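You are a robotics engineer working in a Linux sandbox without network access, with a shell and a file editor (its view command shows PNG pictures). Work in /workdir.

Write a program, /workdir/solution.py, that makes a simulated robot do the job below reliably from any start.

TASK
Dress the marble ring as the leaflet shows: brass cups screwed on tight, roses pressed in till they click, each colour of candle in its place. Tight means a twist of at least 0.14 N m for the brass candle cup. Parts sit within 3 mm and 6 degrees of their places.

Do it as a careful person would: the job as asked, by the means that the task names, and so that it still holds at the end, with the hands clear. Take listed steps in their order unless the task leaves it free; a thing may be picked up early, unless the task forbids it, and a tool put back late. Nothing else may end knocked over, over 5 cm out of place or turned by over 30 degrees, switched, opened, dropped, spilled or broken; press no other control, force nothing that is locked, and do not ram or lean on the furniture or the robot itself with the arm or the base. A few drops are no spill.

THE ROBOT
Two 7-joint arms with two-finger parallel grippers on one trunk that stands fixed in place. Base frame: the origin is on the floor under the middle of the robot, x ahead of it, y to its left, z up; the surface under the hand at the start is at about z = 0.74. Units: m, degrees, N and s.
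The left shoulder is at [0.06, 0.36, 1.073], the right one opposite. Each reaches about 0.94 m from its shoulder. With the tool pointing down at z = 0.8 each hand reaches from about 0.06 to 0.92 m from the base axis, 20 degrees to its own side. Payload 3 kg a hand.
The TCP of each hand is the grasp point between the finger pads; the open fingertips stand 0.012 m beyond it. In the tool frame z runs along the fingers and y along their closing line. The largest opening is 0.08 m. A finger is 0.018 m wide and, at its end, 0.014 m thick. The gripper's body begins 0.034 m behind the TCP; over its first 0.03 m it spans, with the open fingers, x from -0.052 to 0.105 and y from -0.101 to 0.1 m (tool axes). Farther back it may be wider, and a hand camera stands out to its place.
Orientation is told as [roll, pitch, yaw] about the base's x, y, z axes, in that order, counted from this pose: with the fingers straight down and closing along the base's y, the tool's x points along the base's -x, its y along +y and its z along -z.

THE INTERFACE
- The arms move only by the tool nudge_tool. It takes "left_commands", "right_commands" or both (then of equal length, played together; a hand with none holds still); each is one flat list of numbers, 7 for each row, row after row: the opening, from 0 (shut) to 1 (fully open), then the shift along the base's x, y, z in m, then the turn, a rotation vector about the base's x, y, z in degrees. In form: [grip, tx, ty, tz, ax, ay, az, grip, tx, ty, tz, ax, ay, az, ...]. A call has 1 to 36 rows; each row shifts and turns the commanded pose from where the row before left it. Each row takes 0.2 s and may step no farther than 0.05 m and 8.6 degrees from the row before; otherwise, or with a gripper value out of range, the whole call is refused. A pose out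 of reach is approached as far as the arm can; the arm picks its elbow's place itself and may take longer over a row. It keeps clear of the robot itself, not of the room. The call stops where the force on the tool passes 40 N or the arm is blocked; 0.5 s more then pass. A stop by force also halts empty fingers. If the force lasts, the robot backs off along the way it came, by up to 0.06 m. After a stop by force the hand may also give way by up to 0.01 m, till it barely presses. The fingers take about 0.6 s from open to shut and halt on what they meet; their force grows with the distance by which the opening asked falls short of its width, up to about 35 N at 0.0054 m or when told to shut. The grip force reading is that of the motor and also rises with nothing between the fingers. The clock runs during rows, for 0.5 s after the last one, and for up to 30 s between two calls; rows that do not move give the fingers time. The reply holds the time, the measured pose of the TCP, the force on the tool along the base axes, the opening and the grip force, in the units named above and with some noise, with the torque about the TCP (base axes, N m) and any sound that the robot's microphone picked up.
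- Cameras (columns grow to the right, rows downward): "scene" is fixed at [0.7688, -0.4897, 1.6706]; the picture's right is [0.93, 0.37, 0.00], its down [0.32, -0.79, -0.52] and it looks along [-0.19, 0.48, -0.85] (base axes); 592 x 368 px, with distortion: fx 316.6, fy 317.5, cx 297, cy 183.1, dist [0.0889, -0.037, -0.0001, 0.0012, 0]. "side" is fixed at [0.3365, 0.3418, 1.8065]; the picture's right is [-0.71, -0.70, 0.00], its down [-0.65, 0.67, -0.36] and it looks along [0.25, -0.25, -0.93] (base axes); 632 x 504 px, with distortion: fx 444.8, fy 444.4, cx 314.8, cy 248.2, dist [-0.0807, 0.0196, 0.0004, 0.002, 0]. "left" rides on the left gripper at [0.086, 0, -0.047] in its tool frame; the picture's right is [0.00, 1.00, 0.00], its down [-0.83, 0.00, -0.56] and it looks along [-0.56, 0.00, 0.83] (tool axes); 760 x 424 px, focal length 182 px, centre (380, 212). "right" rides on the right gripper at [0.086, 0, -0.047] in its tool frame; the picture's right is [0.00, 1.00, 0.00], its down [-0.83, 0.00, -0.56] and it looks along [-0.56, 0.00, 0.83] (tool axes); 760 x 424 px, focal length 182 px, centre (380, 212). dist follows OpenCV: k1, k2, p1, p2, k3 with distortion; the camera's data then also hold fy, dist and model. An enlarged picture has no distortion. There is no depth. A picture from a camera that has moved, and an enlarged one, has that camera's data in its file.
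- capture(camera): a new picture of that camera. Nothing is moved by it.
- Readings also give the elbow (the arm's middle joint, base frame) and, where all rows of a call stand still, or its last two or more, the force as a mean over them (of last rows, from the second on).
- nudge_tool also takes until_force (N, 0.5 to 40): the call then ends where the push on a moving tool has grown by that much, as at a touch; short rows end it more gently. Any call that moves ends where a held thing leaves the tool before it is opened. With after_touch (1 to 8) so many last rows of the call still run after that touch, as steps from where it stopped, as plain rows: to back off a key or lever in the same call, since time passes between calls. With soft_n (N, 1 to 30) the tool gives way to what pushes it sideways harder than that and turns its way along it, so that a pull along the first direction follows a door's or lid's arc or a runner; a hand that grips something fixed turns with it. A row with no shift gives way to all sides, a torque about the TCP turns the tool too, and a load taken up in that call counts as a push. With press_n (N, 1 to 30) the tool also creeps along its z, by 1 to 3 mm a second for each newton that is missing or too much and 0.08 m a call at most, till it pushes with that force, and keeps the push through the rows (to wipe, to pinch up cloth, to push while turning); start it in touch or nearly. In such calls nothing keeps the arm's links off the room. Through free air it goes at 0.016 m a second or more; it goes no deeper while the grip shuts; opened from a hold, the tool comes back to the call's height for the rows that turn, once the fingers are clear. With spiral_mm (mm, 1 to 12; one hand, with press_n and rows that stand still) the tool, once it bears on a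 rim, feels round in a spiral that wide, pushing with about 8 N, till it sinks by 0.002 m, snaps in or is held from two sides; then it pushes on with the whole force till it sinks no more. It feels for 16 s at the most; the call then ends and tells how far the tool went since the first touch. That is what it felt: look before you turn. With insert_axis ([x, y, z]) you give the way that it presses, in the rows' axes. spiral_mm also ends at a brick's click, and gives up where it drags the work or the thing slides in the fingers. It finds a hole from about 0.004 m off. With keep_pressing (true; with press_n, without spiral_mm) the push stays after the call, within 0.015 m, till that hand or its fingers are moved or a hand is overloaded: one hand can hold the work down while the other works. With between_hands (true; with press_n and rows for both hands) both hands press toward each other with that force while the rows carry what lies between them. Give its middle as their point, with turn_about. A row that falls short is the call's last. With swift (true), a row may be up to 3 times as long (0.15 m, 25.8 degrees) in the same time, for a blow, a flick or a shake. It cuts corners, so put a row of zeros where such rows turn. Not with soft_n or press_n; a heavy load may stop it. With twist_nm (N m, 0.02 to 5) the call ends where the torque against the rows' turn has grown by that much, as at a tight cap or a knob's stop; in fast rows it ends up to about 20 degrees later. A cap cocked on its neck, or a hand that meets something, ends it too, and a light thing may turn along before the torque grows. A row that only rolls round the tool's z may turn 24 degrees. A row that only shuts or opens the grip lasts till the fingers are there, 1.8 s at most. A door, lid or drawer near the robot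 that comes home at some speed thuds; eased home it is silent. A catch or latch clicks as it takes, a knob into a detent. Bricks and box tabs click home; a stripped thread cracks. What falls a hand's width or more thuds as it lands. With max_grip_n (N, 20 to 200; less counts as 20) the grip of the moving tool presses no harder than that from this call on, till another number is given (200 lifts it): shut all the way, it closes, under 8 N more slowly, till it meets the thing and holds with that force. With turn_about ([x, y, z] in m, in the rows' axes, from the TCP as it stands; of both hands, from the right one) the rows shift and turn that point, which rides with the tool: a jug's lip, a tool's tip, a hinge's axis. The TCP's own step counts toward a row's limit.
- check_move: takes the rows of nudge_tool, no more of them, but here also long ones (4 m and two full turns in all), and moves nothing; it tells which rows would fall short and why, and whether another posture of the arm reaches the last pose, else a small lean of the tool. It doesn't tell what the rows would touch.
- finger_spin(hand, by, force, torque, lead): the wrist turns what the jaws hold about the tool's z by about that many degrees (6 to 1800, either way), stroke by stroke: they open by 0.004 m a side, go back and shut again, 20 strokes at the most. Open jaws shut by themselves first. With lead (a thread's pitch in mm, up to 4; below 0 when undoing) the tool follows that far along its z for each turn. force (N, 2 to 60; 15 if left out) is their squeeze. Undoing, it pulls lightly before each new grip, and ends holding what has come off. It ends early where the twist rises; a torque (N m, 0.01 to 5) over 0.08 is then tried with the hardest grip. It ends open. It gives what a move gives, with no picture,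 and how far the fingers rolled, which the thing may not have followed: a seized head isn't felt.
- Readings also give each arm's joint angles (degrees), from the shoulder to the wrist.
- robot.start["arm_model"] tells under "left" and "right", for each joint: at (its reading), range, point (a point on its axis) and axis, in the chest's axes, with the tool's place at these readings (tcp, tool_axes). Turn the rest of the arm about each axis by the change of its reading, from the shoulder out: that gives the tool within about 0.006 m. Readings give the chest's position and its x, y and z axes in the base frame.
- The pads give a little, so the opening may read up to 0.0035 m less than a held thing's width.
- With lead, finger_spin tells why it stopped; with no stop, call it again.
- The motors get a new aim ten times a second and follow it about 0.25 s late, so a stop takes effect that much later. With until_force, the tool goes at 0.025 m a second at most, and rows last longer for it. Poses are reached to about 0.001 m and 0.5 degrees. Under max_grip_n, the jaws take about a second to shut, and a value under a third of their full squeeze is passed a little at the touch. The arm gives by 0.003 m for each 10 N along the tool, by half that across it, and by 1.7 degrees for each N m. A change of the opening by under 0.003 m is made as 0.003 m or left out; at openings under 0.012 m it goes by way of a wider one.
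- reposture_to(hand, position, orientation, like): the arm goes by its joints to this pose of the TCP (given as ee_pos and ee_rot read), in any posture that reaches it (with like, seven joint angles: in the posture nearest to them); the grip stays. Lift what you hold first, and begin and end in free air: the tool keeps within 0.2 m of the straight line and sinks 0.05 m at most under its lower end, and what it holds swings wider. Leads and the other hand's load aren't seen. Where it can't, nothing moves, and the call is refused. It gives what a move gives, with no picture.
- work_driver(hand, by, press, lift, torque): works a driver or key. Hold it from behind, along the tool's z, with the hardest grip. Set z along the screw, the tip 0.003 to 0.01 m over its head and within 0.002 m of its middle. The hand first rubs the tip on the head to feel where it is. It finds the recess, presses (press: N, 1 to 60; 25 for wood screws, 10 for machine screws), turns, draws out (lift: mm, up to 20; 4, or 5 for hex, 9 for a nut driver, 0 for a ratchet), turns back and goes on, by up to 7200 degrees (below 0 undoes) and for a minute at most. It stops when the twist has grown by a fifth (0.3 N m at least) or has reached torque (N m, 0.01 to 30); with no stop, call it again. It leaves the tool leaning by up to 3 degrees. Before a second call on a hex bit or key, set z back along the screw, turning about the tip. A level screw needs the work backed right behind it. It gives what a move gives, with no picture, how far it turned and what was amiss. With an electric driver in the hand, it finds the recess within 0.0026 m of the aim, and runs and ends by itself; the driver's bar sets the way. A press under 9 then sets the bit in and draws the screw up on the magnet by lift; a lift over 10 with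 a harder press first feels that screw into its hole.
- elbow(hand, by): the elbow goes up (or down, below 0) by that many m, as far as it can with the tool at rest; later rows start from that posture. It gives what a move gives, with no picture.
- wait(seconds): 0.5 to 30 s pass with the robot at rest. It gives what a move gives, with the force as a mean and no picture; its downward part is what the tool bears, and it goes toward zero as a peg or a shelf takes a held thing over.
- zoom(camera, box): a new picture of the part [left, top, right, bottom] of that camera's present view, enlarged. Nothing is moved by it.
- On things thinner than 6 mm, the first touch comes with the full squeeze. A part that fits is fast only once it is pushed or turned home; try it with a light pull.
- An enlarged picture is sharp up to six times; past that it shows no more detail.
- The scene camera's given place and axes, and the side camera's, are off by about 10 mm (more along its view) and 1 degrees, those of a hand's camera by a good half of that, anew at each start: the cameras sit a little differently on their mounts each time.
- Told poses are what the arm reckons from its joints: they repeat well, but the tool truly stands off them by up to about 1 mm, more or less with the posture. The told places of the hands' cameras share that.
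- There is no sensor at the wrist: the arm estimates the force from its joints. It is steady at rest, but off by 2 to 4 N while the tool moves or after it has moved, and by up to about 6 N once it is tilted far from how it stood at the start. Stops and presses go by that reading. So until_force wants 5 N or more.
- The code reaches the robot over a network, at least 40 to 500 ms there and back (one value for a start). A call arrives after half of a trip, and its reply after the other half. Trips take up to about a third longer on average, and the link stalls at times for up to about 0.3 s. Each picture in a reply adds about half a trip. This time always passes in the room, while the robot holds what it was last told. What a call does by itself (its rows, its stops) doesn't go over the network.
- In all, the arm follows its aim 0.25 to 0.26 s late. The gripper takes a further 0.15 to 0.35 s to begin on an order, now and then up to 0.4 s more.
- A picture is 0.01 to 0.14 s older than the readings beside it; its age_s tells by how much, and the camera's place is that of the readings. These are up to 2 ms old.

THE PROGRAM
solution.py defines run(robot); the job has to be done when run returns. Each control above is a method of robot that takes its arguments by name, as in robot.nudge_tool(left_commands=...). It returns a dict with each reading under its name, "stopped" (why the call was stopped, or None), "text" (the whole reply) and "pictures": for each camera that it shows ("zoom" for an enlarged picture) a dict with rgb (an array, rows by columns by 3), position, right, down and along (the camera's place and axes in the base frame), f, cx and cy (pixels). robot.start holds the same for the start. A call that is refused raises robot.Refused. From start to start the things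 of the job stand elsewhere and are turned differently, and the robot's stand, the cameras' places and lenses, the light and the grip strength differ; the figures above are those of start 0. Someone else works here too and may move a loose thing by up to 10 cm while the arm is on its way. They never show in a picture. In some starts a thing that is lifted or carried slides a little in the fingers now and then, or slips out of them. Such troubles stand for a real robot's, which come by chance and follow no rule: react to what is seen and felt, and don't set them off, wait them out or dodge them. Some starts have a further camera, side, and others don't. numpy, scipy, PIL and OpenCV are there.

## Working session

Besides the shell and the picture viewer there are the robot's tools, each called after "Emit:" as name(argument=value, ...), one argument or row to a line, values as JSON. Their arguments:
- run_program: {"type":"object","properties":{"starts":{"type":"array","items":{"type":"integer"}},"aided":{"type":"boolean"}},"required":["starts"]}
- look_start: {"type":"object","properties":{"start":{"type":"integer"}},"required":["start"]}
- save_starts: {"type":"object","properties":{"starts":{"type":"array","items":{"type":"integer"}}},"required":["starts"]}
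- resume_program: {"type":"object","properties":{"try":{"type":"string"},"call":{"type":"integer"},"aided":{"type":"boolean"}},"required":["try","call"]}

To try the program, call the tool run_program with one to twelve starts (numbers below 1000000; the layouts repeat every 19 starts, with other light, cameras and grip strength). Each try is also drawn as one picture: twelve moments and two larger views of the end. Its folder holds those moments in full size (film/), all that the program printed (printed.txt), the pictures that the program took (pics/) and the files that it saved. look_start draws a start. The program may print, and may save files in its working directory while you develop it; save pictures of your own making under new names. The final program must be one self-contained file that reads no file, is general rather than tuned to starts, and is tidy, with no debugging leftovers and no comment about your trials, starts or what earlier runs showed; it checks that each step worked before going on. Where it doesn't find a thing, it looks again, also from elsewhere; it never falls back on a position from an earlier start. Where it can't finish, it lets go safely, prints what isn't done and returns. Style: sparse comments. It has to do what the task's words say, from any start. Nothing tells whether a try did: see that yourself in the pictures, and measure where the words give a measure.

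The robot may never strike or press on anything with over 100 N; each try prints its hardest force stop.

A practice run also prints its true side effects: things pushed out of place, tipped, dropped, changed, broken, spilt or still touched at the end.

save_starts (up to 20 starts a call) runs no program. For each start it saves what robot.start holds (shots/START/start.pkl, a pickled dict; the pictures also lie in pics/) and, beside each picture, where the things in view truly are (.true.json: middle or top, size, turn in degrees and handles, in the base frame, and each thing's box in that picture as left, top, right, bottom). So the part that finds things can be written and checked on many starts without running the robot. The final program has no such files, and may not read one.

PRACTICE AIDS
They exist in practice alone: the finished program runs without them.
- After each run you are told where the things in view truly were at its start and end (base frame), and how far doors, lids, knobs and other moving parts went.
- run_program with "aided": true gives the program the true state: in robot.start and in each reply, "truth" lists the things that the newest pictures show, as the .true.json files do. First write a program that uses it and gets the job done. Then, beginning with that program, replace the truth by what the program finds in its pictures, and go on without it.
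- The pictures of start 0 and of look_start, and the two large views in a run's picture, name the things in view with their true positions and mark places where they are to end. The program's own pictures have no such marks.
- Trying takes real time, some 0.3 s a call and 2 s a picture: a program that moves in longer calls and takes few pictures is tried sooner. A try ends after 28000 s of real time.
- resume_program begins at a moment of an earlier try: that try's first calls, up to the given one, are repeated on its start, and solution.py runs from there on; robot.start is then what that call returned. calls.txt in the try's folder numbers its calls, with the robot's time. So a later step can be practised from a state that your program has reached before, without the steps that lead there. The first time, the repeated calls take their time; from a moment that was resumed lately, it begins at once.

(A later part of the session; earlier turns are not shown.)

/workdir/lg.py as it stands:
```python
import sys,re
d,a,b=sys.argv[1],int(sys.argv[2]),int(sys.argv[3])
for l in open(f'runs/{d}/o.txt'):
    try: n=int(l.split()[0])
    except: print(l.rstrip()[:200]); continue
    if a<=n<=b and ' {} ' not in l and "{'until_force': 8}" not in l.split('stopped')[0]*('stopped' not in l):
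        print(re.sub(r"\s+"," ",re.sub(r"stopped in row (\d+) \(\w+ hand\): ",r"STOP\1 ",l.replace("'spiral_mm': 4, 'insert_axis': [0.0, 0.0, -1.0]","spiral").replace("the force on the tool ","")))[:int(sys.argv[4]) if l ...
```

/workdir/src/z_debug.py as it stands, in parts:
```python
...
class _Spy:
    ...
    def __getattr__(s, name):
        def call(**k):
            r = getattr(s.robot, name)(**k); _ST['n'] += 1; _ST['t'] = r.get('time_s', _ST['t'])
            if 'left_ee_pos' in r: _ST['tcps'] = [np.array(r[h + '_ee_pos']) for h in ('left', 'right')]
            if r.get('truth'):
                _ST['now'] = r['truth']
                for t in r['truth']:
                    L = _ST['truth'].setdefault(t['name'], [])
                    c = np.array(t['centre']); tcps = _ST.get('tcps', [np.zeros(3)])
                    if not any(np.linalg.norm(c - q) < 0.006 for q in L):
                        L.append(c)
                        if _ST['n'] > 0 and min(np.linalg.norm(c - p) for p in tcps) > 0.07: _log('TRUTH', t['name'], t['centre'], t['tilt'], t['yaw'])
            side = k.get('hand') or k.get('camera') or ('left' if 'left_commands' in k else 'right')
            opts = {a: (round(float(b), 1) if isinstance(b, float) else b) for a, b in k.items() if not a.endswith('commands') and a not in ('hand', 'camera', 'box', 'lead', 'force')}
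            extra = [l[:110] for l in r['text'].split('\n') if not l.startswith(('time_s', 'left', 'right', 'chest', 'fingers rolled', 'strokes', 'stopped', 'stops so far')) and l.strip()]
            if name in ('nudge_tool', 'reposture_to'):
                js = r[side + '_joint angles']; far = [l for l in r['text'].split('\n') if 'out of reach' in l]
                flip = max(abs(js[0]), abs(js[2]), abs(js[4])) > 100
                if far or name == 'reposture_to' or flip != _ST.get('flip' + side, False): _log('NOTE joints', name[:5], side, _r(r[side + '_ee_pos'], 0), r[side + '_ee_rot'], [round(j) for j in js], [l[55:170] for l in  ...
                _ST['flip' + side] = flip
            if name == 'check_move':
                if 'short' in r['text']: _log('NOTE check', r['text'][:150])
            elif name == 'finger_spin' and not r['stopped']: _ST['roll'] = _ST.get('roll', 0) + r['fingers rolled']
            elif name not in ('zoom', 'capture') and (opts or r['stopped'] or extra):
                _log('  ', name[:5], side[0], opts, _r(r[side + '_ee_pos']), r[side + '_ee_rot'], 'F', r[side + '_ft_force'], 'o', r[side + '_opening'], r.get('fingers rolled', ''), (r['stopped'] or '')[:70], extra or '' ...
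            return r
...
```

Emit:
run_program(
  starts=[226,227,228,229,230,231,232,233],
  aided=true,
)

```text
start 226: the program ran to its end; ended at 1583 s after 893 calls; force stops 0; side effects: none; picture: runs/043_start226/film.png
truly, at the start (base frame, m): red dinner candle middle [0.544, -0.209, 0.776], turned -123.0 degrees; yellow dinner candle middle [0.75, -0.154, 0.796], turned -115.0 degrees; green dinner candle middle [0.68, -0.307, 0.806], turned -115.0 degrees; purple dinner candle middle [0.726, -0.205, 0.816], turned -115.0 degrees; brass candle cup middle [0.641, 0.235, 0.755], turned -6.0 degrees; brass candle cup middle [0.785, 0.193, 0.755], turned -83.0 degrees; brass candle cup middle [0.481, -0.029, 0.755], turned -103.0 degrees; brass candle cup middle [0.825, -0.341, 0.755], turned -121.0 degrees; pink wax rose middle [0.536, 0.295, 0.757], turned -147.0 degrees; pink wax rose middle [0.868, 0.46, 0.757], turned 87.0 degrees; pink wax rose middle [0.813, 0.381, 0.757], turned -16.0 degrees; pink wax rose middle [0.599, 0.458, 0.757], turned 144.0 degrees; teal cake stand middle [0.67, -0.72, 0.758], turned -90.0 degrees; brown wax cake wedge middle [0.62, -0.875, 0.763], turned -75.0 degrees; pink wax cake wedge middle [0.62, -0.565, 0.763], turned 80.0 degrees; rose rack middle [0.73, 0.3, 0.75], turned -90.0 degrees
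truly, at the end (base frame, m): red dinner candle middle [0.624, 0.097, 0.813], turned -158.0 degrees; yellow dinner candle middle [0.735, 0.098, 0.823], turned -77.0 degrees; green dinner candle middle [0.735, -0.013, 0.833], turned -123.0 degrees; purple dinner candle middle [0.625, -0.013, 0.843], turned -136.0 degrees; brass candle cup middle [0.735, 0.098, 0.779], turned -4.0 degrees; brass candle cup middle [0.624, 0.098, 0.779], turned -136.0 degrees; brass candle cup middle [0.625, -0.012, 0.779], turned -99.0 degrees; brass candle cup middle [0.735, -0.012, 0.779], turned -119.0 degrees; pink wax rose middle [0.68, -0.035, 0.769], turned -135.0 degrees; pink wax rose middle [0.758, 0.043, 0.769], turned 90.0 degrees; pink wax rose middle [0.68, 0.121, 0.769], turned -175.0 degrees; pink wax rose middle [0.602, 0.043, 0.769], turned 58.0 degrees; pink wax cake wedge middle [0.62, -0.565, 0.763], turned 80.0 degrees; yellow wax cake wedge middle [0.625, -0.465, 0.763], turned 110.0 degrees; teal cake stand middle [0.67, -0.72, 0.758], turned -90.0 degrees; brown wax cake wedge middle [0.725, -0.56, 0.763], turned 60.0 degrees
Setback: forced drop.
Setback: forced drop.
Setback: forced drop.
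The ring is dressed.

start 227: the program ran to its end; ended at 1944 s after 1069 calls; force stops 0; side effects: none; picture: runs/043_start227/film.png
truly, at the start (base frame, m): red dinner candle middle [0.766, -0.37, 0.776], turned 89.0 degrees; yellow dinner candle middle [0.668, -0.227, 0.796], turned -98.0 degrees; green dinner candle middle [0.645, -0.394, 0.806], turned -98.0 degrees; purple dinner candle middle [0.66, -0.283, 0.816], turned -98.0 degrees; brass candle cup middle [0.81, 0.227, 0.755], turned 180.0 degrees; brass candle cup middle [0.548, 0.198, 0.755], turned 19.0 degrees; brass candle cup middle [0.55, -0.287, 0.755], turned -71.0 degrees; brass candle cup middle [0.435, -0.185, 0.755], turned -133.0 degrees; pink wax rose middle [0.698, 0.102, 0.757], turned -40.0 degrees; pink wax rose middle [0.513, 0.366, 0.757], turned -28.0 degrees; pink wax rose middle [0.536, 0.127, 0.757], turned 125.0 degrees; pink wax rose middle [0.761, 0.276, 0.757], turned -95.0 degrees; candle block middle [0.656, -0.31, 0.757], turned -98.0 degrees; marble ring middle [0.584, -0.06, 0.756], turned -90.0 degrees; yellow wax cake wedge middle [0.525, -0.565, 0.763], turned 110.0 degrees; cream centre candle middle [0.625, -0.56, 0.785], turned -90.0 degrees
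truly, at the end (base frame, m): red dinner candle middle [0.529, -0.011, 0.813], turned 76.0 degrees; yellow dinner candle middle [0.64, -0.013, 0.823], turned -100.0 degrees; green dinner candle middle [0.636, -0.123, 0.833], turned -123.0 degrees; purple dinner candle middle [0.527, -0.12, 0.843], turned 167.0 degrees; brass candle cup middle [0.64, -0.013, 0.779], turned -161.0 degrees; brass candle cup middle [0.529, -0.01, 0.779], turned -10.0 degrees; brass candle cup middle [0.637, -0.123, 0.779], turned 93.0 degrees; brass candle cup middle [0.526, -0.12, 0.779], turned -179.0 degrees; pink wax rose middle [0.505, -0.065, 0.769], turned -133.0 degrees; pink wax rose middle [0.581, -0.145, 0.769], turned -6.0 degrees; pink wax rose middle [0.661, -0.069, 0.769], turned 36.0 degrees; pink wax rose middle [0.585, 0.011, 0.769], turned 117.0 degrees; yellow wax cake wedge middle [0.525, -0.565, 0.763], turned 110.0 degrees; pink wax cake wedge middle [0.52, -0.665, 0.763], turned 80.0 degrees; cream centre candle middle [0.625, -0.56, 0.785], turned -90.0 degrees; brown wax cake wedge middle [0.625, -0.66, 0.763], turned 60.0 degrees
Setback: forced drop.
Setback: the cup is not where it was.
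Setback: forced drop.
Setback: forced drop.
Setback: forced wick.
The ring is dressed.

start 228: the program ran to its end; ended at 2380 s after 1413 calls; force stops 1, the hardest at 40 N; side effects: none; picture: runs/043_start228/film.png
truly, at the start (base frame, m): red dinner candle middle [0.488, -0.057, 0.776], turned -133.0 degrees; yellow dinner candle middle [0.666, -0.12, 0.796], turned -72.0 degrees; green dinner candle middle [0.717, -0.28, 0.806], turned -72.0 degrees; purple dinner candle middle [0.683, -0.173, 0.816], turned -72.0 degrees; brass candle cup middle [0.654, 0.186, 0.755], turned 174.0 degrees; brass candle cup middle [0.657, 0.341, 0.755], turned -123.0 degrees; brass candle cup middle [0.649, -0.386, 0.755], turned -143.0 degrees; brass candle cup middle [0.818, -0.275, 0.755], turned 80.0 degrees; pink wax rose middle [0.721, 0.507, 0.757], turned 48.0 degrees; pink wax rose middle [0.659, 0.434, 0.757], turned 80.0 degrees; pink wax rose middle [0.502, 0.197, 0.757], turned 166.0 degrees; pink wax rose middle [0.615, 0.26, 0.757], turned -11.0 degrees; candle block middle [0.692, -0.2, 0.757], turned -72.0 degrees; marble ring middle [0.684, 0.04, 0.756], turned -90.0 degrees; rose rack middle [0.73, 0.3, 0.75], turned -90.0 degrees; yellow wax cake wedge middle [0.625, -0.465, 0.763], turned 110.0 degrees
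truly, at the end (base frame, m): red dinner candle middle [0.629, 0.103, 0.813], turned 153.0 degrees; yellow dinner candle middle [0.74, 0.104, 0.823], turned -165.0 degrees; green dinner candle middle [0.741, -0.007, 0.833], turned -127.0 degrees; purple dinner candle middle [0.63, -0.007, 0.843], turned -43.0 degrees; brass candle cup middle [0.739, 0.104, 0.779], turned -78.0 degrees; brass candle cup middle [0.629, 0.103, 0.779], turned -117.0 degrees; brass candle cup middle [0.741, -0.006, 0.779], turned -70.0 degrees; brass candle cup middle [0.63, -0.007, 0.779], turned -139.0 degrees; pink wax rose middle [0.763, 0.049, 0.769], turned 26.0 degrees; pink wax rose middle [0.686, -0.029, 0.769], turned -79.0 degrees; pink wax rose middle [0.684, 0.127, 0.769], turned 161.0 degrees; pink wax rose middle [0.607, 0.048, 0.769], turned -95.0 degrees; pink wax cake wedge middle [0.62, -0.565, 0.763], turned 80.0 degrees; yellow wax cake wedge middle [0.625, -0.465, 0.763], turned 110.0 degrees; teal cake stand middle [0.67, -0.72, 0.758], turned -90.0 degrees; brown wax cake wedge middle [0.725, -0.56, 0.763], turned 60.0 degrees
Setback: forced drop.
Setback: the cup is not where it was.
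Setback: forced drop.
Setback: the purple candle did not come up.
Setback: forced wick.
Setback: forced drop.
Setback: the right hand was stopped on its way: stopped in row 4 (right hand): the held thing left the tool; the commanded pose is now the measured on
The ring is dressed.

start 229: the program ran to its end; ended at 1658 s after 953 calls; force stops 0; side effects: none; picture: runs/043_start229/film.png
truly, at the start (base frame, m): red dinner candle middle [0.657, -0.206, 0.776], turned 136.0 degrees; yellow dinner candle middle [0.535, -0.163, 0.796], turned -94.0 degrees; green dinner candle middle [0.525, -0.331, 0.806], turned -94.0 degrees; purple dinner candle middle [0.532, -0.219, 0.816], turned -94.0 degrees; brass candle cup middle [0.395, 0.076, 0.755], turned 84.0 degrees; brass candle cup middle [0.433, 0.263, 0.755], turned -47.0 degrees; brass candle cup middle [0.424, 0.016, 0.755], turned 57.0 degrees; brass candle cup middle [0.759, -0.308, 0.755], turned -169.0 degrees; pink wax rose middle [0.526, 0.37, 0.757], turned 156.0 degrees; pink wax rose middle [0.736, 0.311, 0.757], turned 87.0 degrees; pink wax rose middle [0.425, 0.188, 0.757], turned 107.0 degrees; pink wax rose middle [0.655, 0.462, 0.757], turned 3.0 degrees; candle block middle [0.53, -0.247, 0.757], turned -94.0 degrees; rose rack middle [0.63, 0.3, 0.75], turned -90.0 degrees; cream centre candle middle [0.625, -0.46, 0.785], turned -90.0 degrees; yellow wax cake wedge middle [0.525, -0.465, 0.763], turned 110.0 degrees
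truly, at the end (base frame, m): red dinner candle middle [0.531, 0.098, 0.813], turned 117.0 degrees; yellow dinner candle middle [0.642, 0.096, 0.823], turned -58.0 degrees; green dinner candle middle [0.639, -0.015, 0.833], turned -122.0 degrees; purple dinner candle middle [0.529, -0.012, 0.843], turned -134.0 degrees; brass candle cup middle [0.529, -0.012, 0.779], turned -85.0 degrees; brass candle cup middle [0.532, 0.098, 0.779], turned -86.0 degrees; brass candle cup middle [0.642, 0.095, 0.779], turned 4.0 degrees; brass candle cup middle [0.639, -0.015, 0.779], turned 152.0 degrees; pink wax rose middle [0.588, 0.119, 0.769], turned 149.0 degrees; pink wax rose middle [0.583, -0.037, 0.769], turned -82.0 degrees; pink wax rose middle [0.663, 0.039, 0.769], turned -25.0 degrees; pink wax rose middle [0.507, 0.044, 0.769], turned -125.0 degrees; pink wax cake wedge middle [0.52, -0.565, 0.763], turned 80.0 degrees; yellow wax cake wedge middle [0.525, -0.465, 0.763], turned 110.0 degrees; teal cake stand middle [0.57, -0.72, 0.758], turned -90.0 degrees; brown wax cake wedge middle [0.625, -0.56, 0.763], turned 60.0 degrees
Setback: forced drop.
Setback: forced drop.
Setback: forced drop.
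The ring is dressed.

start 230: the program ran to its end; ended at 1695 s after 926 calls; force stops 0; side effects: none; picture: runs/043_start230/film.png
truly, at the start (base frame, m): red dinner candle middle [0.543, 0.004, 0.776], turned 92.0 degrees; yellow dinner candle middle [0.628, -0.125, 0.796], turned -73.0 degrees; green dinner candle middle [0.677, -0.286, 0.806], turned -73.0 degrees; purple dinner candle middle [0.645, -0.179, 0.816], turned -73.0 degrees; brass candle cup middle [0.846, 0.269, 0.755], turned 118.0 degrees; brass candle cup middle [0.804, 0.199, 0.755], turned -25.0 degrees; brass candle cup middle [0.464, -0.134, 0.755], turned -108.0 degrees; brass candle cup middle [0.641, -0.397, 0.755], turned 79.0 degrees; pink wax rose middle [0.542, 0.279, 0.757], turned 121.0 degrees; pink wax rose middle [0.67, 0.291, 0.757], turned 165.0 degrees; pink wax rose middle [0.59, 0.391, 0.757], turned -172.0 degrees; pink wax rose middle [0.621, 0.187, 0.757], turned 56.0 degrees; candle block middle [0.653, -0.206, 0.757], turned -73.0 degrees; rose rack middle [0.73, 0.3, 0.75], turned -90.0 degrees; yellow wax cake wedge middle [0.625, -0.465, 0.763], turned 110.0 degrees; cream centre candle middle [0.725, -0.46, 0.785], turned -90.0 degrees
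truly, at the end (base frame, m): red dinner candle middle [0.627, 0.095, 0.813], turned 93.0 degrees; yellow dinner candle middle [0.738, 0.095, 0.823], turned 12.0 degrees; green dinner candle middle [0.738, -0.014, 0.833], turned 8.0 degrees; purple dinner candle middle [0.628, -0.015, 0.843], turned -35.0 degrees; brass candle cup middle [0.737, 0.096, 0.779], turned 132.0 degrees; brass candle cup middle [0.627, 0.095, 0.779], turned -29.0 degrees; brass candle cup middle [0.628, -0.015, 0.779], turned -73.0 degrees; brass candle cup middle [0.738, -0.014, 0.779], turned 81.0 degrees; pink wax rose middle [0.682, 0.118, 0.769], turned -52.0 degrees; pink wax rose middle [0.604, 0.04, 0.769], turned 80.0 degrees; pink wax rose middle [0.683, -0.038, 0.769], turned -164.0 degrees; pink wax rose middle [0.76, 0.041, 0.769], turned -1.0 degrees; pink wax cake wedge middle [0.62, -0.565, 0.763], turned 80.0 degrees; yellow wax cake wedge middle [0.625, -0.465, 0.763], turned 110.0 degrees; teal cake stand middle [0.67, -0.72, 0.758], turned -90.0 degrees; brown wax cake wedge middle [0.725, -0.56, 0.763], turned 60.0 degrees
Setback: forced drop.
Setback: forced drop.
Setback: forced drop.
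Setback: forced wick.
The ring is dressed.

start 231: the program ran to its end; ended at 1786 s after 893 calls; force stops 0; side effects: none; picture: runs/043_start231/film.png
truly, at the start (base frame, m): red dinner candle middle [0.708, -0.232, 0.776], turned -47.0 degrees; yellow dinner candle middle [0.601, -0.171, 0.796], turned -85.0 degrees; green dinner candle middle [0.617, -0.338, 0.806], turned -85.0 degrees; purple dinner candle middle [0.607, -0.226, 0.816], turned -85.0 degrees; brass candle cup middle [0.431, 0.23, 0.755], turned 50.0 degrees; brass candle cup middle [0.675, 0.451, 0.755], turned -155.0 degrees; brass candle cup middle [0.746, -0.356, 0.755], turned -140.0 degrees; brass candle cup middle [0.516, -0.253, 0.755], turned 70.0 degrees; pink wax rose middle [0.486, 0.275, 0.757], turned 13.0 degrees; pink wax rose middle [0.814, 0.317, 0.757], turned -21.0 degrees; pink wax rose middle [0.499, 0.222, 0.757], turned -94.0 degrees; pink wax rose middle [0.733, 0.143, 0.757], turned -26.0 degrees; rose rack middle [0.63, 0.25, 0.75], turned -90.0 degrees; cream centre candle middle [0.625, -0.51, 0.785], turned -90.0 degrees; yellow wax cake wedge middle [0.525, -0.515, 0.763], turned 110.0 degrees; marble ring middle [0.584, -0.01, 0.756], turned -90.0 degrees
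truly, at the end (base frame, m): red dinner candle middle [0.526, 0.048, 0.813], turned -14.0 degrees; yellow dinner candle middle [0.636, 0.047, 0.823], turned 176.0 degrees; green dinner candle middle [0.635, -0.063, 0.833], turned -55.0 degrees; purple dinner candle middle [0.525, -0.063, 0.843], turned -31.0 degrees; brass candle cup middle [0.526, 0.048, 0.779], turned 53.0 degrees; brass candle cup middle [0.636, 0.047, 0.779], turned -148.0 degrees; brass candle cup middle [0.525, -0.063, 0.779], turned 119.0 degrees; brass candle cup middle [0.636, -0.063, 0.779], turned 82.0 degrees; pink wax rose middle [0.581, 0.07, 0.769], turned 104.0 degrees; pink wax rose middle [0.58, -0.086, 0.769], turned 135.0 degrees; pink wax rose middle [0.659, -0.008, 0.769], turned 3.0 degrees; pink wax rose middle [0.503, -0.007, 0.769], turned -97.0 degrees; pink wax cake wedge middle [0.52, -0.615, 0.763], turned 80.0 degrees; yellow wax cake wedge middle [0.525, -0.515, 0.763], turned 110.0 degrees; cream centre candle middle [0.625, -0.51, 0.785], turned -90.0 degrees; brown wax cake wedge middle [0.625, -0.61, 0.763], turned 60.0 degrees
Setback: forced drop.
Setback: forced drop.
Setback: forced drop.
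Setback: forced wick.
The ring is dressed.

start 232: the program ran to its end; ended at 2048 s after 1028 calls; force stops 0; side effects: none; picture: runs/043_start232/film.png
truly, at the start (base frame, m): red dinner candle middle [0.502, -0.199, 0.776], turned -143.0 degrees; yellow dinner candle middle [0.678, -0.175, 0.796], turned -103.0 degrees; green dinner candle middle [0.642, -0.339, 0.806], turned -103.0 degrees; purple dinner candle middle [0.666, -0.23, 0.816], turned -103.0 degrees; brass candle cup middle [0.701, 0.172, 0.755], turned -149.0 degrees; brass candle cup middle [0.514, 0.138, 0.755], turned -129.0 degrees; brass candle cup middle [0.465, -0.283, 0.755], turned 132.0 degrees; brass candle cup middle [0.791, -0.325, 0.755], turned -107.0 degrees; pink wax rose middle [0.562, 0.214, 0.757], turned -122.0 degrees; pink wax rose middle [0.38, 0.023, 0.757], turned 85.0 degrees; pink wax rose middle [0.447, 0.15, 0.757], turned 117.0 degrees; pink wax rose middle [0.74, 0.315, 0.757], turned 130.0 degrees; yellow wax cake wedge middle [0.525, -0.515, 0.763], turned 110.0 degrees; marble ring middle [0.584, -0.01, 0.756], turned -90.0 degrees; cream centre candle middle [0.625, -0.51, 0.785], turned -90.0 degrees; candle block middle [0.66, -0.257, 0.757], turned -103.0 degrees
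truly, at the end (base frame, m): red dinner candle middle [0.525, 0.039, 0.813], turned -130.0 degrees; yellow dinner candle middle [0.636, 0.041, 0.823], turned -135.0 degrees; green dinner candle middle [0.636, -0.07, 0.833], turned -148.0 degrees; purple dinner candle middle [0.526, -0.07, 0.843], turned -137.0 degrees; brass candle cup middle [0.635, 0.041, 0.779], turned -143.0 degrees; brass candle cup middle [0.525, 0.04, 0.779], turned -107.0 degrees; brass candle cup middle [0.526, -0.07, 0.779], turned 118.0 degrees; brass candle cup middle [0.636, -0.069, 0.779], turned -155.0 degrees; pink wax rose middle [0.503, -0.015, 0.769], turned 154.0 degrees; pink wax rose middle [0.581, -0.093, 0.769], turned -84.0 degrees; pink wax rose middle [0.58, 0.063, 0.769], turned 111.0 degrees; pink wax rose middle [0.659, -0.014, 0.769], turned 32.0 degrees; pink wax cake wedge middle [0.52, -0.615, 0.763], turned 80.0 degrees; yellow wax cake wedge middle [0.525, -0.515, 0.763], turned 110.0 degrees; cream centre candle middle [0.625, -0.51, 0.785], turned -90.0 degrees; brown wax cake wedge middle [0.625, -0.61, 0.763], turned 60.0 degrees
Setback: forced drop.
Setback: the rose is not where it was.
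Setback: forced drop.
Setback: forced wick.
Setback: forced drop.
Setback: the yellow candle did not stay where it was put.
The ring is dressed.

start 233: the program ran to its end; ended at 2379 s after 1177 calls; force stops 1, the hardest at 40 N; side effects: none; picture: runs/043_start233/film.png
truly, at the start (base frame, m): red dinner candle middle [0.549, -0.277, 0.776], turned 86.0 degrees; yellow dinner candle middle [0.651, -0.117, 0.796], turned -96.0 degrees; green dinner candle middle [0.635, -0.285, 0.806], turned -96.0 degrees; purple dinner candle middle [0.646, -0.173, 0.816], turned -96.0 degrees; brass candle cup middle [0.727, 0.236, 0.755], turned -121.0 degrees; brass candle cup middle [0.417, 0.287, 0.755], turned -172.0 degrees; brass candle cup middle [0.681, -0.052, 0.755], turned -110.0 degrees; brass candle cup middle [0.72, -0.175, 0.755], turned -139.0 degrees; pink wax rose middle [0.41, 0.178, 0.757], turned 143.0 degrees; pink wax rose middle [0.506, 0.324, 0.757], turned -75.0 degrees; pink wax rose middle [0.589, 0.502, 0.757], turned 88.0 degrees; pink wax rose middle [0.765, 0.475, 0.757], turned 121.0 degrees; cream centre candle middle [0.625, -0.41, 0.785], turned -90.0 degrees; yellow wax cake wedge middle [0.525, -0.415, 0.763], turned 110.0 degrees; marble ring middle [0.584, 0.09, 0.756], turned -90.0 degrees; rose rack middle [0.63, 0.35, 0.75], turned -90.0 degrees
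truly, at the end (base frame, m): red dinner candle middle [0.522, 0.141, 0.813], turned 123.0 degrees; yellow dinner candle middle [0.632, 0.142, 0.823], turned 60.0 degrees; green dinner candle middle [0.632, 0.032, 0.833], turned -119.0 degrees; purple dinner candle middle [0.522, 0.031, 0.843], turned -138.0 degrees; brass candle cup middle [0.522, 0.142, 0.779], turned -119.0 degrees; brass candle cup middle [0.522, 0.032, 0.779], turned -170.0 degrees; brass candle cup middle [0.632, 0.142, 0.779], turned -71.0 degrees; brass candle cup middle [0.632, 0.032, 0.779], turned 81.0 degrees; pink wax rose middle [0.499, 0.087, 0.769], turned 77.0 degrees; pink wax rose middle [0.655, 0.087, 0.769], turned -166.0 degrees; pink wax rose middle [0.577, 0.009, 0.769], turned 123.0 degrees; pink wax rose middle [0.577, 0.165, 0.769], turned 117.0 degrees; pink wax cake wedge middle [0.52, -0.515, 0.763], turned 80.0 degrees; teal cake stand middle [0.57, -0.67, 0.758], turned -90.0 degrees; yellow wax cake wedge middle [0.525, -0.415, 0.763], turned 110.0 degrees; brown wax cake wedge middle [0.625, -0.51, 0.763], turned 60.0 degrees
Setback: forced drop.
Setback: the right hand was stopped on its way: stopped in row 4 (right hand): the held thing left the tool; the commanded pose is now the measured on
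Setback: forced drop.
Setback: the left hand was stopped on its way: stopped in row 4 (left hand): the held thing left the tool; the commanded pose is now the measured one.
Setback: forced wick.
Setback: forced drop.
Setback: the yellow candle is not seen in its cup.
The ring is dressed.
```

```bash
cd /workdir; grep -c "NOTE joints repos" runs/043_*/o.txt | tr '\n' ' '; echo; grep -H "NOTE joints" runs/043_*/o.txt | grep -v "\[\]$" | sed 's/runs.043_start//; s/.o.txt//; s/NOTE joints//' | cut -c1-250; grep -H "NOTE check\|NOTE short" runs/043_*/o.txt | cut -c1-220;  grep -H "passed its limit" runs/043_*/o.txt | cut -c1-250; grep -n "did not come up\|not seen in its cup\|did not stay" runs/043_*/o.txt | grep PRINT | cut -c1-150
```

```text
runs/043_start226/o.txt:2 runs/043_start227/o.txt:5 runs/043_start228/o.txt:5 runs/043_start229/o.txt:4 runs/043_start230/o.txt:1 runs/043_start231/o.txt:2 runs/043_start232/o.txt:3 runs/043_start233/o.txt:7 
runs/043_start227/o.txt:708 1372 NOTE check left hand would fall short: row 6, 7 (row 6: joint 1 at its end (1 is at the shoulder); short by 0.038 m and 14.0 degrees; another posture of the arm 
runs/043_start228/o.txt:627 1166    nudge l {'press_n': 20} [607.9, 48.9, 798.6] [0.0, 0.1, 25.4] F [1.9, 0.6, 0.2] o 0.0  stopped in row 3 (left hand): the force on the tool passed its limit a ['heard: snap']
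runs/043_start233/o.txt:1099 2232    nudge r {'until_force': 5} [484.1, -131.7, 755.3] [-0.1, 29.5, -166.7] F [0.3, 1.8, 3.7] o 0.0198  stopped in row 17 (right hand): the force on the tool passed its limit 
runs/043_start228/o.txt:339:775 1391 PRINT Setback: the purple candle did not come up.
runs/043_start232/o.txt:415:909 1835 PRINT Setback: the yellow candle did not stay where it was put.
runs/043_start233/o.txt:495:1045 2127 PRINT Setback: the yellow candle is not seen in its cup.
```

```bash
cd /workdir; python lg.py 043_start228 760 800 190 | grep -v "NOTE joints"; echo ------; python lg.py 043_start233 1010 1125 190 | grep -v "NOTE joints" | grep -v "fit cup\|fit rose"
```

```text
765 1381 hover right c0.1 [683.0, -174.0, 857.0] yaw -33 lean 0 span 0 
766 1381 fit purple candle q 0.93 moved [1.5, 0.1, 0.0] tilt 0.0 ('err', [1.2, -1.1, 0.7], 0) 
768 1383 fit purple candle q 0.97 moved [0.1, -0.1, 0.0] tilt 0.0 ('err', [1.3, -1.2, 0.7], 0) 
770 1386 fit purple candle q 1.00 moved [0.1, -0.1, 0.0] tilt 0.0 ('err', [1.4, -1.4, 0.7], 0) 
775 1391 TRUTH purple dinner candle [0.683, -0.173, 0.823] 0 -78.0 
775 1391 pick TROUBLE the purple candle did not come up 
775 1391 PRINT Setback: the purple candle did not come up. 
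777 1396 TRUTH purple dinner candle [0.438, 0.072, 0.832] 0 -46.0 
779 1398 hover right c0.4 [440.0, 72.0, 878.0] yaw -1 lean 0 span 0 
780 1401 TRUTH purple dinner candle [0.439, 0.072, 0.807] 0 -46.0 
780 1401 nudge r {'until_force': 5} [440.6, 72.3, 877.9] [-0.3, -0.1, -1.0] F [1.4, 0.4, 0.8] o 0.001 STOP15 changed by as mu 
781 1402 nudge r {'until_force': 5} [440.6, 72.6, 877.8] [0.0, -0.3, -1.0] F [1.3, -0.1, 1.0] o 0.001 STOP2 changed by as muc 
783 1405 set_down ([441.0, 73.0, 802.0], 0) 
787 1413 fit cup q 0.79 moved [3.5, 1.2, 0.0] tilt 0.0 ('err', [0.8, 0.2, 0.2], 0) 
787 1413 fit cup q 0.87 moved [3.7, 1.4, 0.0] tilt 0.0 ('err', [0.2, 0.4, 0.2], 0) 
787 1413 fit cup q 0.83 moved [3.4, 1.4, 0.0] tilt 0.0 ('err', [1.0, 0.7, 0.2], 0) 
787 1413 fit cup q 0.80 moved [3.3, 1.3, 0.0] tilt 0.0 ('err', [0.6, 0.7, 0.2], 0) 
787 1413 find_ring_again ([685.4, 49.0, 764.2], np.float64(-179.4)) 
------
1032 2103 take_survey [('red ', [548.0, -277.0, 741.0], 0)] 
1035 2114 repos r {'position': [0.42, -0.6, 1.06], 'orientation': [0.0, 0.0, 0.0], 'like': [0.9, -8.9, 4.6, 134.2, 0.9, 54.7, 4.9]} [420.9, -599.8, 1059.9] [0.1, 0.3, -0.1] F [0.4, 0.6, 0.4]
1037 2119 fit green candle q 0.98 moved [0.4, 0.6, 0.0] tilt 0.0 ('err', [0.4, -0.5, 0.0], 0) 
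1038 2119 fit purple candle q 0.97 moved [0.9, -0.2, 0.0] tilt 0.0 ('err', [0.6, -0.2, 0.0], 0) 
1039 2119 fit yellow candle q 0.00 moved [-4.0, -4.0, 0.0] tilt 0.0 ('err', [42.0, 251.3, 59.0], 120) 
1041 2122 fit yellow candle q 0.00 moved [-4.0, -2.0, 0.0] tilt 0.0 ('err', [42.0, 253.3, 59.0], 120) 
1043 2125 fit yellow candle q 0.00 moved [-4.0, 3.0, 0.0] tilt 0.0 ('err', [42.0, 258.3, 59.0], 120) 
1045 2127 fit yellow candle q 0.00 moved [-4.0, -3.0, 0.0] tilt 0.0 ('err', [42.0, 252.3, 59.0], 120) 
1045 2127 inspect_candles TROUBLE the yellow candle is not seen in its cup 
1045 2127 PRINT Setback: the yellow candle is not seen in its cup. 
1048 2130 find_ring_again ([577.4, 86.4, 764.5], np.float64(180.4)) 
1083 2197 NOTE any yellow candle q 1.00 guess [594.0, -116.0, 765.0] tilt 115 fit tilt 119 to 169 ('err', [-0.3, 0.2, -1.0], 120) 
1083 2197 take_survey [('yell', [625.0, -122.0, 786.0], 119), ('red ', [548.0, -277.0, 741.0], 0)] 
1083 2197 plan ('right c0.3 [582.0, -113.0, 761.0] yaw -10 lean 0 span 0 ', 'yellow candle', None, 'slack 0') 
1085 2204 hover right c0.3 [582.0, -113.0, 761.0] yaw -10 lean 0 span 0 
1086 2204 fit yellow candle q 0.98 moved [-0.7, 0.0, 0.0] tilt 119.3 ('err', [-1.0, 0.2, -1.0], 120) 
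1088 2207 fit yellow candle q 0.88 moved [-0.1, 0.1, 0.0] tilt 119.3 ('err', [-1.1, 0.3, -1.0], 120) 
1090 2211 fit yellow candle q 0.44 moved [-0.4, 0.1, 0.0] tilt 119.3 ('err', [-1.5, 0.4, -1.0], 120) 
1093 2215 pick ([-44.7, 0.0, -24.8], 0.0198) 
1098 2228 hover right c3.4 [484.0, -132.0, 758.0] yaw 193 lean 29 span 0 
1099 2232 nudge r {'until_force': 5} [484.1, -131.7, 755.3] [-0.1, 29.5, -166.7] F [0.3, 1.8, 3.7] o 0.0198 STOP17 passed its limit 
1100 2233 nudge r {'until_force': 5} [484.0, -131.7, 755.3] [-0.1, 29.5, -166.7] F [-0.3, 1.9, 4.0] o 0.0198 STOP3 changed by as muc 
1102 2236 set_down ([475.0, -134.0, 755.0], 90) 
1112 2252 NOTE any yellow candle q 0.99 guess [475.0, -134.0, 755.0] tilt 90 fit tilt 89 to 13 ('err', [-0.4, 0.1, -0.1], 90) 
1112 2252 plan ('left c9.1 [498.0, -128.0, 758.0] yaw 12 lean 48 span 0 ', 'yellow candle', 5, 'slack 0') 
1117 2268 hover left c9.1 [498.0, -128.0, 758.0] yaw 12 lean 48 span 0 
1118 2268 fit yellow candle q 1.00 moved [-0.2, -0.5, 0.0] tilt 89.4 ('err', [-0.6, -0.4, -0.1], 90) 
1120 2272 fit yellow candle q 1.00 moved [-0.1, -0.2, 0.0] tilt 89.4 ('err', [-0.7, -0.6, -0.1], 90) 
1122 2274 fit yellow candle q 1.00 moved [-0.2, 0.5, 0.0] tilt 89.4 ('err', [-0.9, -0.2, -0.1], 90) 
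1125 2279 pick ([38.3, 0.0, 56.2], 0.0198) 
```

```bash
cd /workdir; sh mk.sh; awk 'length>120' solution.py | wc -l; grep -n -i "debug\|truth\|trial\|start [0-9]\|open(\|pickle\|TODO\|earlier run" solution.py; python -m pyflakes solution.py 2>&1 | head; cat src/b_ring.py src/c_survey.py
```

```text
1523 solution.py
0
python3.13: No module named pyflakes

class Ring:
    """The ring's pose: the middle of its top and the bearing of its bow. Seats count anticlockwise from the bow."""

    def __init__(self, centre, bow):
        self.centre, self.bow = np.array(centre, float), bow

    def seat(self, index):
        """Even seats are holes, odd seats are studs."""
        return self.centre + SEAT_RADIUS * heading(self.bow + 45.0 * np.asarray(index))

    def part(self, kind, seat):
        """A part as it sits in its seat."""
        foot = self.seat(seat) + {CUP: 0.0, ROSE: -0.012}.get(kind, kind.rest) * UP
        return Pose(kind, foot, UP, kind.entry - kind.rest if kind in CANDLES else 0.0)

    @property
    def table(self):
        return self.centre[2] - RING_HEIGHT

    @property
    def rim(self):
        return self.centre + RING_OUTER * heading(np.arange(0.0, 360.0, 30.0))


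def annulus(cell, inner, outer, half):
    steps = np.arange(-round(half / cell), round(half / cell) + 1) * cell
    radius = np.hypot(*np.meshgrid(steps, steps))
    mask = ((radius >= inner) & (radius <= outer)).astype(np.float32)
    return mask / mask.sum()


def find_ring(view, near, search):
    """The ring within search of near: grey all round, with wood inside and outside, and a red bow."""
    cell = 0.002 if search < 0.05 else 0.004
    plan, points = view.plan(view.chroma, near, search + 0.14, cell)
    seen = np.isfinite(plan[..., 0])
    red, blue = np.nan_to_num(plan[..., 0]), np.nan_to_num(plan[..., 1])
    warmth = red - blue
    wood = np.median(warmth[seen & (warmth > 0.3)]) if (seen & (warmth > 0.3)).any() else 0.6
    grey = (seen * ramp(warmth, wood - 0.2, wood - 0.35) * ramp(np.abs(red), 0.25, 0.15)).astype(np.float32)
    warm = (seen * ramp(warmth, wood - 0.35, wood - 0.2)).astype(np.float32)

    def share(image, inner, outer):
        return cv2.filter2D(image, -1, annulus(cell, inner, outer, 0.125), borderType=cv2.BORDER_CONSTANT)

    score = (share(grey, RING_INNER, RING_OUTER) * share(warm, 0.0, RING_INNER - 0.012)
             * (1.0 + share(grey, RING_OUTER - 0.008, RING_OUTER) - share(grey, RING_OUTER, RING_OUTER + 0.012)) / 2)
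    score[np.abs(points - near).max(-1) > search] = 0.0
    best = np.unravel_index(score.argmax(), score.shape)
    if score[best] < 0.25:
        return None
    centre = points[best]
    angles = np.arange(0.0, 360.0, 1.0)
    band = centre - 0.01 * UP + np.arange(0.098, 0.128, 0.002)[:, None, None] * heading(angles)
    colours = np.nan_to_num(sample(view.chroma, view.project(band)))
    redness = ramp(colours[..., 0], 0.5, 0.8) * (colours[..., 1] > -0.3)
    redness = ndimage.uniform_filter1d(redness, 3, axis=0).max(0)
    spread = ndimage.uniform_filter1d(redness, 35, mode="wrap")
    if spread.max() < 0.45:
        return None
    close = np.abs(wrap(angles - angles[spread.argmax()])) < 28
    return Ring(centre, bearing((redness * close) @ heading(angles)))


def find_hole(view, near, search):
    """The middle of a hole within search of near, or None."""
    cell = 0.0002
    plan, points = view.plan(view.linear, near - HOLE_CHAMFER * UP, search + 0.006, cell)
    seen = np.isfinite(plan[..., 0])
    if seen.mean() < 0.3:
        return None
    plan = np.where(seen[..., None], plan, np.median(plan[seen], axis=0))
    shade = cv2.GaussianBlur(plan[..., 2], (0, 0), 1.5)
    shade /= np.median(shade) + 1.0
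    slopes = np.array(np.gradient(shade))
    slopes /= np.hypot(*slopes) + 0.02
    offsets = np.array(np.meshgrid(np.arange(-24, 25), np.arange(-24, 25), indexing="ij")) * cell
    radius = np.hypot(*offsets) + 1e-9
    rim = np.exp(-((radius - HOLE_RADIUS) / 0.0003) ** 2)
    score = sum(cv2.filter2D(s, -1, rim / rim.sum() * o / radius) for s, o in zip(slopes, offsets))
    brass = cv2.GaussianBlur((plan[..., 0] - plan[..., 2]) / (plan.sum(-1) + 1.0), (0, 0), 8) > 0.2
    score[brass | ~ndimage.binary_erosion(seen, iterations=26)] = 0.0
    if score.max() < 0.3:
        return None
    middle = np.array(np.unravel_index(score.argmax(), score.shape), float)
    spokes = heading(np.arange(0.0, 360.0, 10.0))[:, :2]
    radii = np.arange(11.0, 22.0, 0.25)
    for _ in range(2):
        profile = ndimage.map_coordinates(shade, np.moveaxis(middle + spokes[:, None] * radii[:, None], -1, 0))
        edge = radii[np.gradient(profile, axis=1).argmax(1)]
        fit = least_squares(lambda x: spokes @ x[:2] + x[2] - edge, [0.0, 0.0, HOLE_RADIUS / cell],
                            loss="cauchy", f_scale=0.5)
        middle += fit.x[:2]
    shadow_shift = 0.0005 * heading(bearing(near - view.eye))
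    return level(points[0, 0, :2] + cell * middle, near[2]) + shadow_shift


def hole_sightings(views, ring, search):
    for (k, view), seat in itertools.product(enumerate(views), HOLES):
        hole = find_hole(view, ring.seat(seat), search)
        if hole is not None:
            yield k, seat, view.project(hole - HOLE_CHAMFER * UP)


def fit_mount(pictures, white, ring):
    """The camera's true place on the hand, and the ring, from the holes as seen from several sides."""
    state = np.array([0, 0, 0, 0, 0, 0, *ring.centre, np.radians(ring.bow)])
    spread = np.array([0.005, 0.005, 0.012, 0.02, 0.02, 0.02])

    def unpack(x):
        return [View(picture, x[:6], white) for picture in pictures], Ring(x[6:9], np.degrees(x[9]))

    def residuals(x):
        views, ring = unpack(x)
        errors = [(views[k].project(ring.seat(seat) - HOLE_CHAMFER * UP) - pixel) / views[k].scale(ring.centre) / 0.0003
                  for k, seat, pixel in sightings]
        return np.concatenate([*errors, x[:6] / spread])

    for search in (0.022, 0.005):
        sightings = list(hole_sightings(*unpack(state), search))
        if len(sightings) < 3 * len(pictures):
            raise Trouble("the ring's holes are not seen")
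        fit = least_squares(residuals, state, loss="soft_l1", x_scale=0.001)
        state = fit.x
    if np.percentile(np.abs(fit.fun), 85) > 2.5:
        raise Trouble("the views of the ring disagree")
    return state[:6], unpack(state)[1]


def marble_white(view, ring):
    points = ring.centre + np.linspace(0.06, 0.095, 8)[:, None, None] * heading(np.arange(0.0, 360.0, 5.0))
    white = np.nanmedian(sample(view.rgb.astype(np.float32), view.project(points)).reshape(-1, 3), axis=0)
    return white / white[1]


def fit_ring(view, ring, placed):
    """The ring's pose from its open holes and its cups; the rough pose where too few of them show."""
    seen = {}
    for seat in range(8):
        if (CUP, seat) in placed:
            pose, share = fit_outline(view, Pose(CUP, ring.seat(seat)), ON_THE_LEVEL, 0.015)
            if share > 0.4:
                seen[seat] = pose.foot
        elif seat in HOLES and (ROSE, seat) not in placed:
            hole = find_hole(view, ring.seat(seat), 0.015)
            if hole is not None:
                seen[seat] = hole
    if len(seen) < 2:
        return ring

    def unpack(x):
        return Ring(ring.centre + [x[0], x[1], 0.0], ring.bow + np.degrees(x[2]))

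    return unpack(least_squares(lambda x: (unpack(x).seat(list(seen)) - list(seen.values())).ravel(), np.zeros(3),
                                loss="cauchy", f_scale=0.001).x)


def bare_table(view):
    """The pixels that show nothing but the table's wood."""
    red, blue, bright = np.moveaxis(view.chroma, -1, 0)
    hue = cv2.GaussianBlur(red + 0.33 * blue, (0, 0), 1.0)
    likely = (np.abs(blue + 0.27) < 0.12) & (np.abs(hue - 0.025) < 0.06)
    if likely.mean() < 0.02:
        return np.zeros_like(red)
    wood = ((np.abs(hue - np.median(hue[likely])) < 0.04) & (np.abs(blue - np.median(blue[likely]) + 0.04) < 0.12)
            & (bright > 0.3 * np.median(bright[likely])))
    return cv2.erode(wood.astype(np.float32), np.ones((3, 3)))


class Survey:
    """What stands on the table: the space that no picture shows to be empty, and its colours."""
    CELL = 0.004
    LEVELS = np.array([0.008, 0.015, 0.022, 0.03, 0.04, 0.05, 0.062, 0.075, 0.09, 0.105, 0.12, 0.14, 0.17, 0.2, 0.24])

    def __init__(self, views, ring, placed):
        x, y = np.meshgrid(np.arange(0.16, 1.04, self.CELL), np.arange(-0.8, 0.8, self.CELL), indexing="ij")
        self.cells = np.stack([x, y, np.full_like(x, ring.table)], -1).astype(np.float32)
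        votes = np.zeros((len(self.LEVELS), *x.shape, 2 + len(TINTS)), np.float32)
        for view in views:
            wood = bare_table(view)
            layers = np.dstack([wood, np.ones_like(wood)] + [tint(view.chroma, name) for name in TINTS])
            halves = [np.ascontiguousarray(half, np.float32) for half in (layers[..., :4], layers[..., 4:])]
            weight = ramp(np.linalg.norm(self.cells - view.eye, axis=-1), 0.8, 0.55)
            for k, height in enumerate(self.LEVELS):
                uv = view.project(self.cells + height * UP)
                votes[k] += weight[..., None] * np.dstack([sample(half, uv, 0.0) for half in halves])
        empty, looks, *colours = np.moveaxis(votes, -1, 0)
        self.height, wide = self.heights((empty < 1.2) & ~self.near(ring.centre, RING_OUTER + 0.016))
        known = wide | self.near(ring.centre + RING_OUTER * heading(ring.bow), 0.022) | ~self.near(ring.centre, 0.66)
        for part in placed:
            known |= self.near(part.foot, part.kind.width / 2 + 0.005)
        self.cups_left = sum(part.kind is CUP for part in placed) < len(STUDS)
        self.parts = [part for name, count in zip(TINTS, colours)
                      for part in self.find_parts(name, (count > np.maximum(looks / 2, 2.0)) & (empty < 2.3) & ~known)]
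        self.height[np.logical_and.accumulate(wide) & (x < ring.centre[0] - 0.1)] = 0.002       # off the near edge
        for part in self.parts:
            if part.buried:
                close = self.near(part.foot, 0.075) & ~wide
                self.height[close] = np.minimum(self.height[close], BLOCK_HEIGHT + 0.004)
                continue
            for height in np.linspace(0.0, part.kind.height, 6):
                self.height[self.near(part.at(height), part.kind.width / 2 + 0.012) & ~wide] = 0.0

    def near(self, point, radius):
        return np.hypot(self.cells[..., 0] - point[0], self.cells[..., 1] - point[1]) < radius

    def heights(self, solid):
        """Heights of what rests on the table, less the peaks that no view cuts off. A leaflet leans back."""
        wide = ndimage.binary_dilation(ndimage.binary_opening(solid[0], np.ones((20, 20))), iterations=2) & solid[0]
        height = np.zeros(solid.shape[1:])
        resting = solid[0] & ~wide
        for top, layer in zip(self.LEVELS, solid):
            resting = layer & (ndimage.binary_dilation(resting, iterations=2) if top < 0.1 else resting)
            height[resting] = top + 0.005
        height = np.maximum(ndimage.grey_opening(height, 5), height - 0.02 * ramp(height, 0.02, 0.07))
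        rows = np.arange(len(wide))[:, None]
        depth = self.CELL * (rows - np.maximum.accumulate(np.where(wide, 0, rows)))
        return np.where(wide, np.minimum(depth / np.tan(0.85 * LEAFLET_LEAN), 0.27), height), wide

    def find_parts(self, name, coloured):
        labels, _ = ndimage.label(coloured)
        for label, box in enumerate(ndimage.find_objects(labels), 1):
            k, i, j = np.nonzero(labels[box] == label)
            if len(k) < 40:
                continue
            heights = self.LEVELS[k + box[0].start]
            points = self.cells[i + box[1].start, j + box[2].start] + heights[:, None] * UP
            middle, floor = points.mean(0), level(points.mean(0), self.cells[0, 0, 2])
            spreads, axes = np.linalg.eigh(np.cov(points.T))
            thickness, width, length = np.sqrt(12 * np.abs(spreads))
            lying, long = abs(axes[2, 2]) < 0.9, length > 0.05
            kind = next(kind for kind in (ROSE, *CANDLES) if kind.tint == name)
            if name == CUP.tint and (not long or (lying and self.cups_left)):
                kind = CUP
            widest = 0.055 if kind in CANDLES and thickness < 0.023 else kind.width + 0.012
            if width > widest or length > kind.height + 0.04:
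                continue
            if kind not in CANDLES and long:        # two that touch
                yield from (Pose.around(kind, middle + shift * axes[:, 2], UP) for shift in (-0.015, 0.015))
            elif kind not in CANDLES:
                yield Pose(kind, floor) if heights.min() < 0.018 else Pose.around(kind, middle, UP)
            elif lying:
                yield Pose.around(kind, middle, axes[:, 2])
            elif heights.min() > 0.018:
                yield Pose(kind, floor + BLOCK_FLOOR * UP, UP, BLOCK_HEIGHT - BLOCK_FLOOR - 0.002)
            else:
                yield Pose(kind, floor)
```

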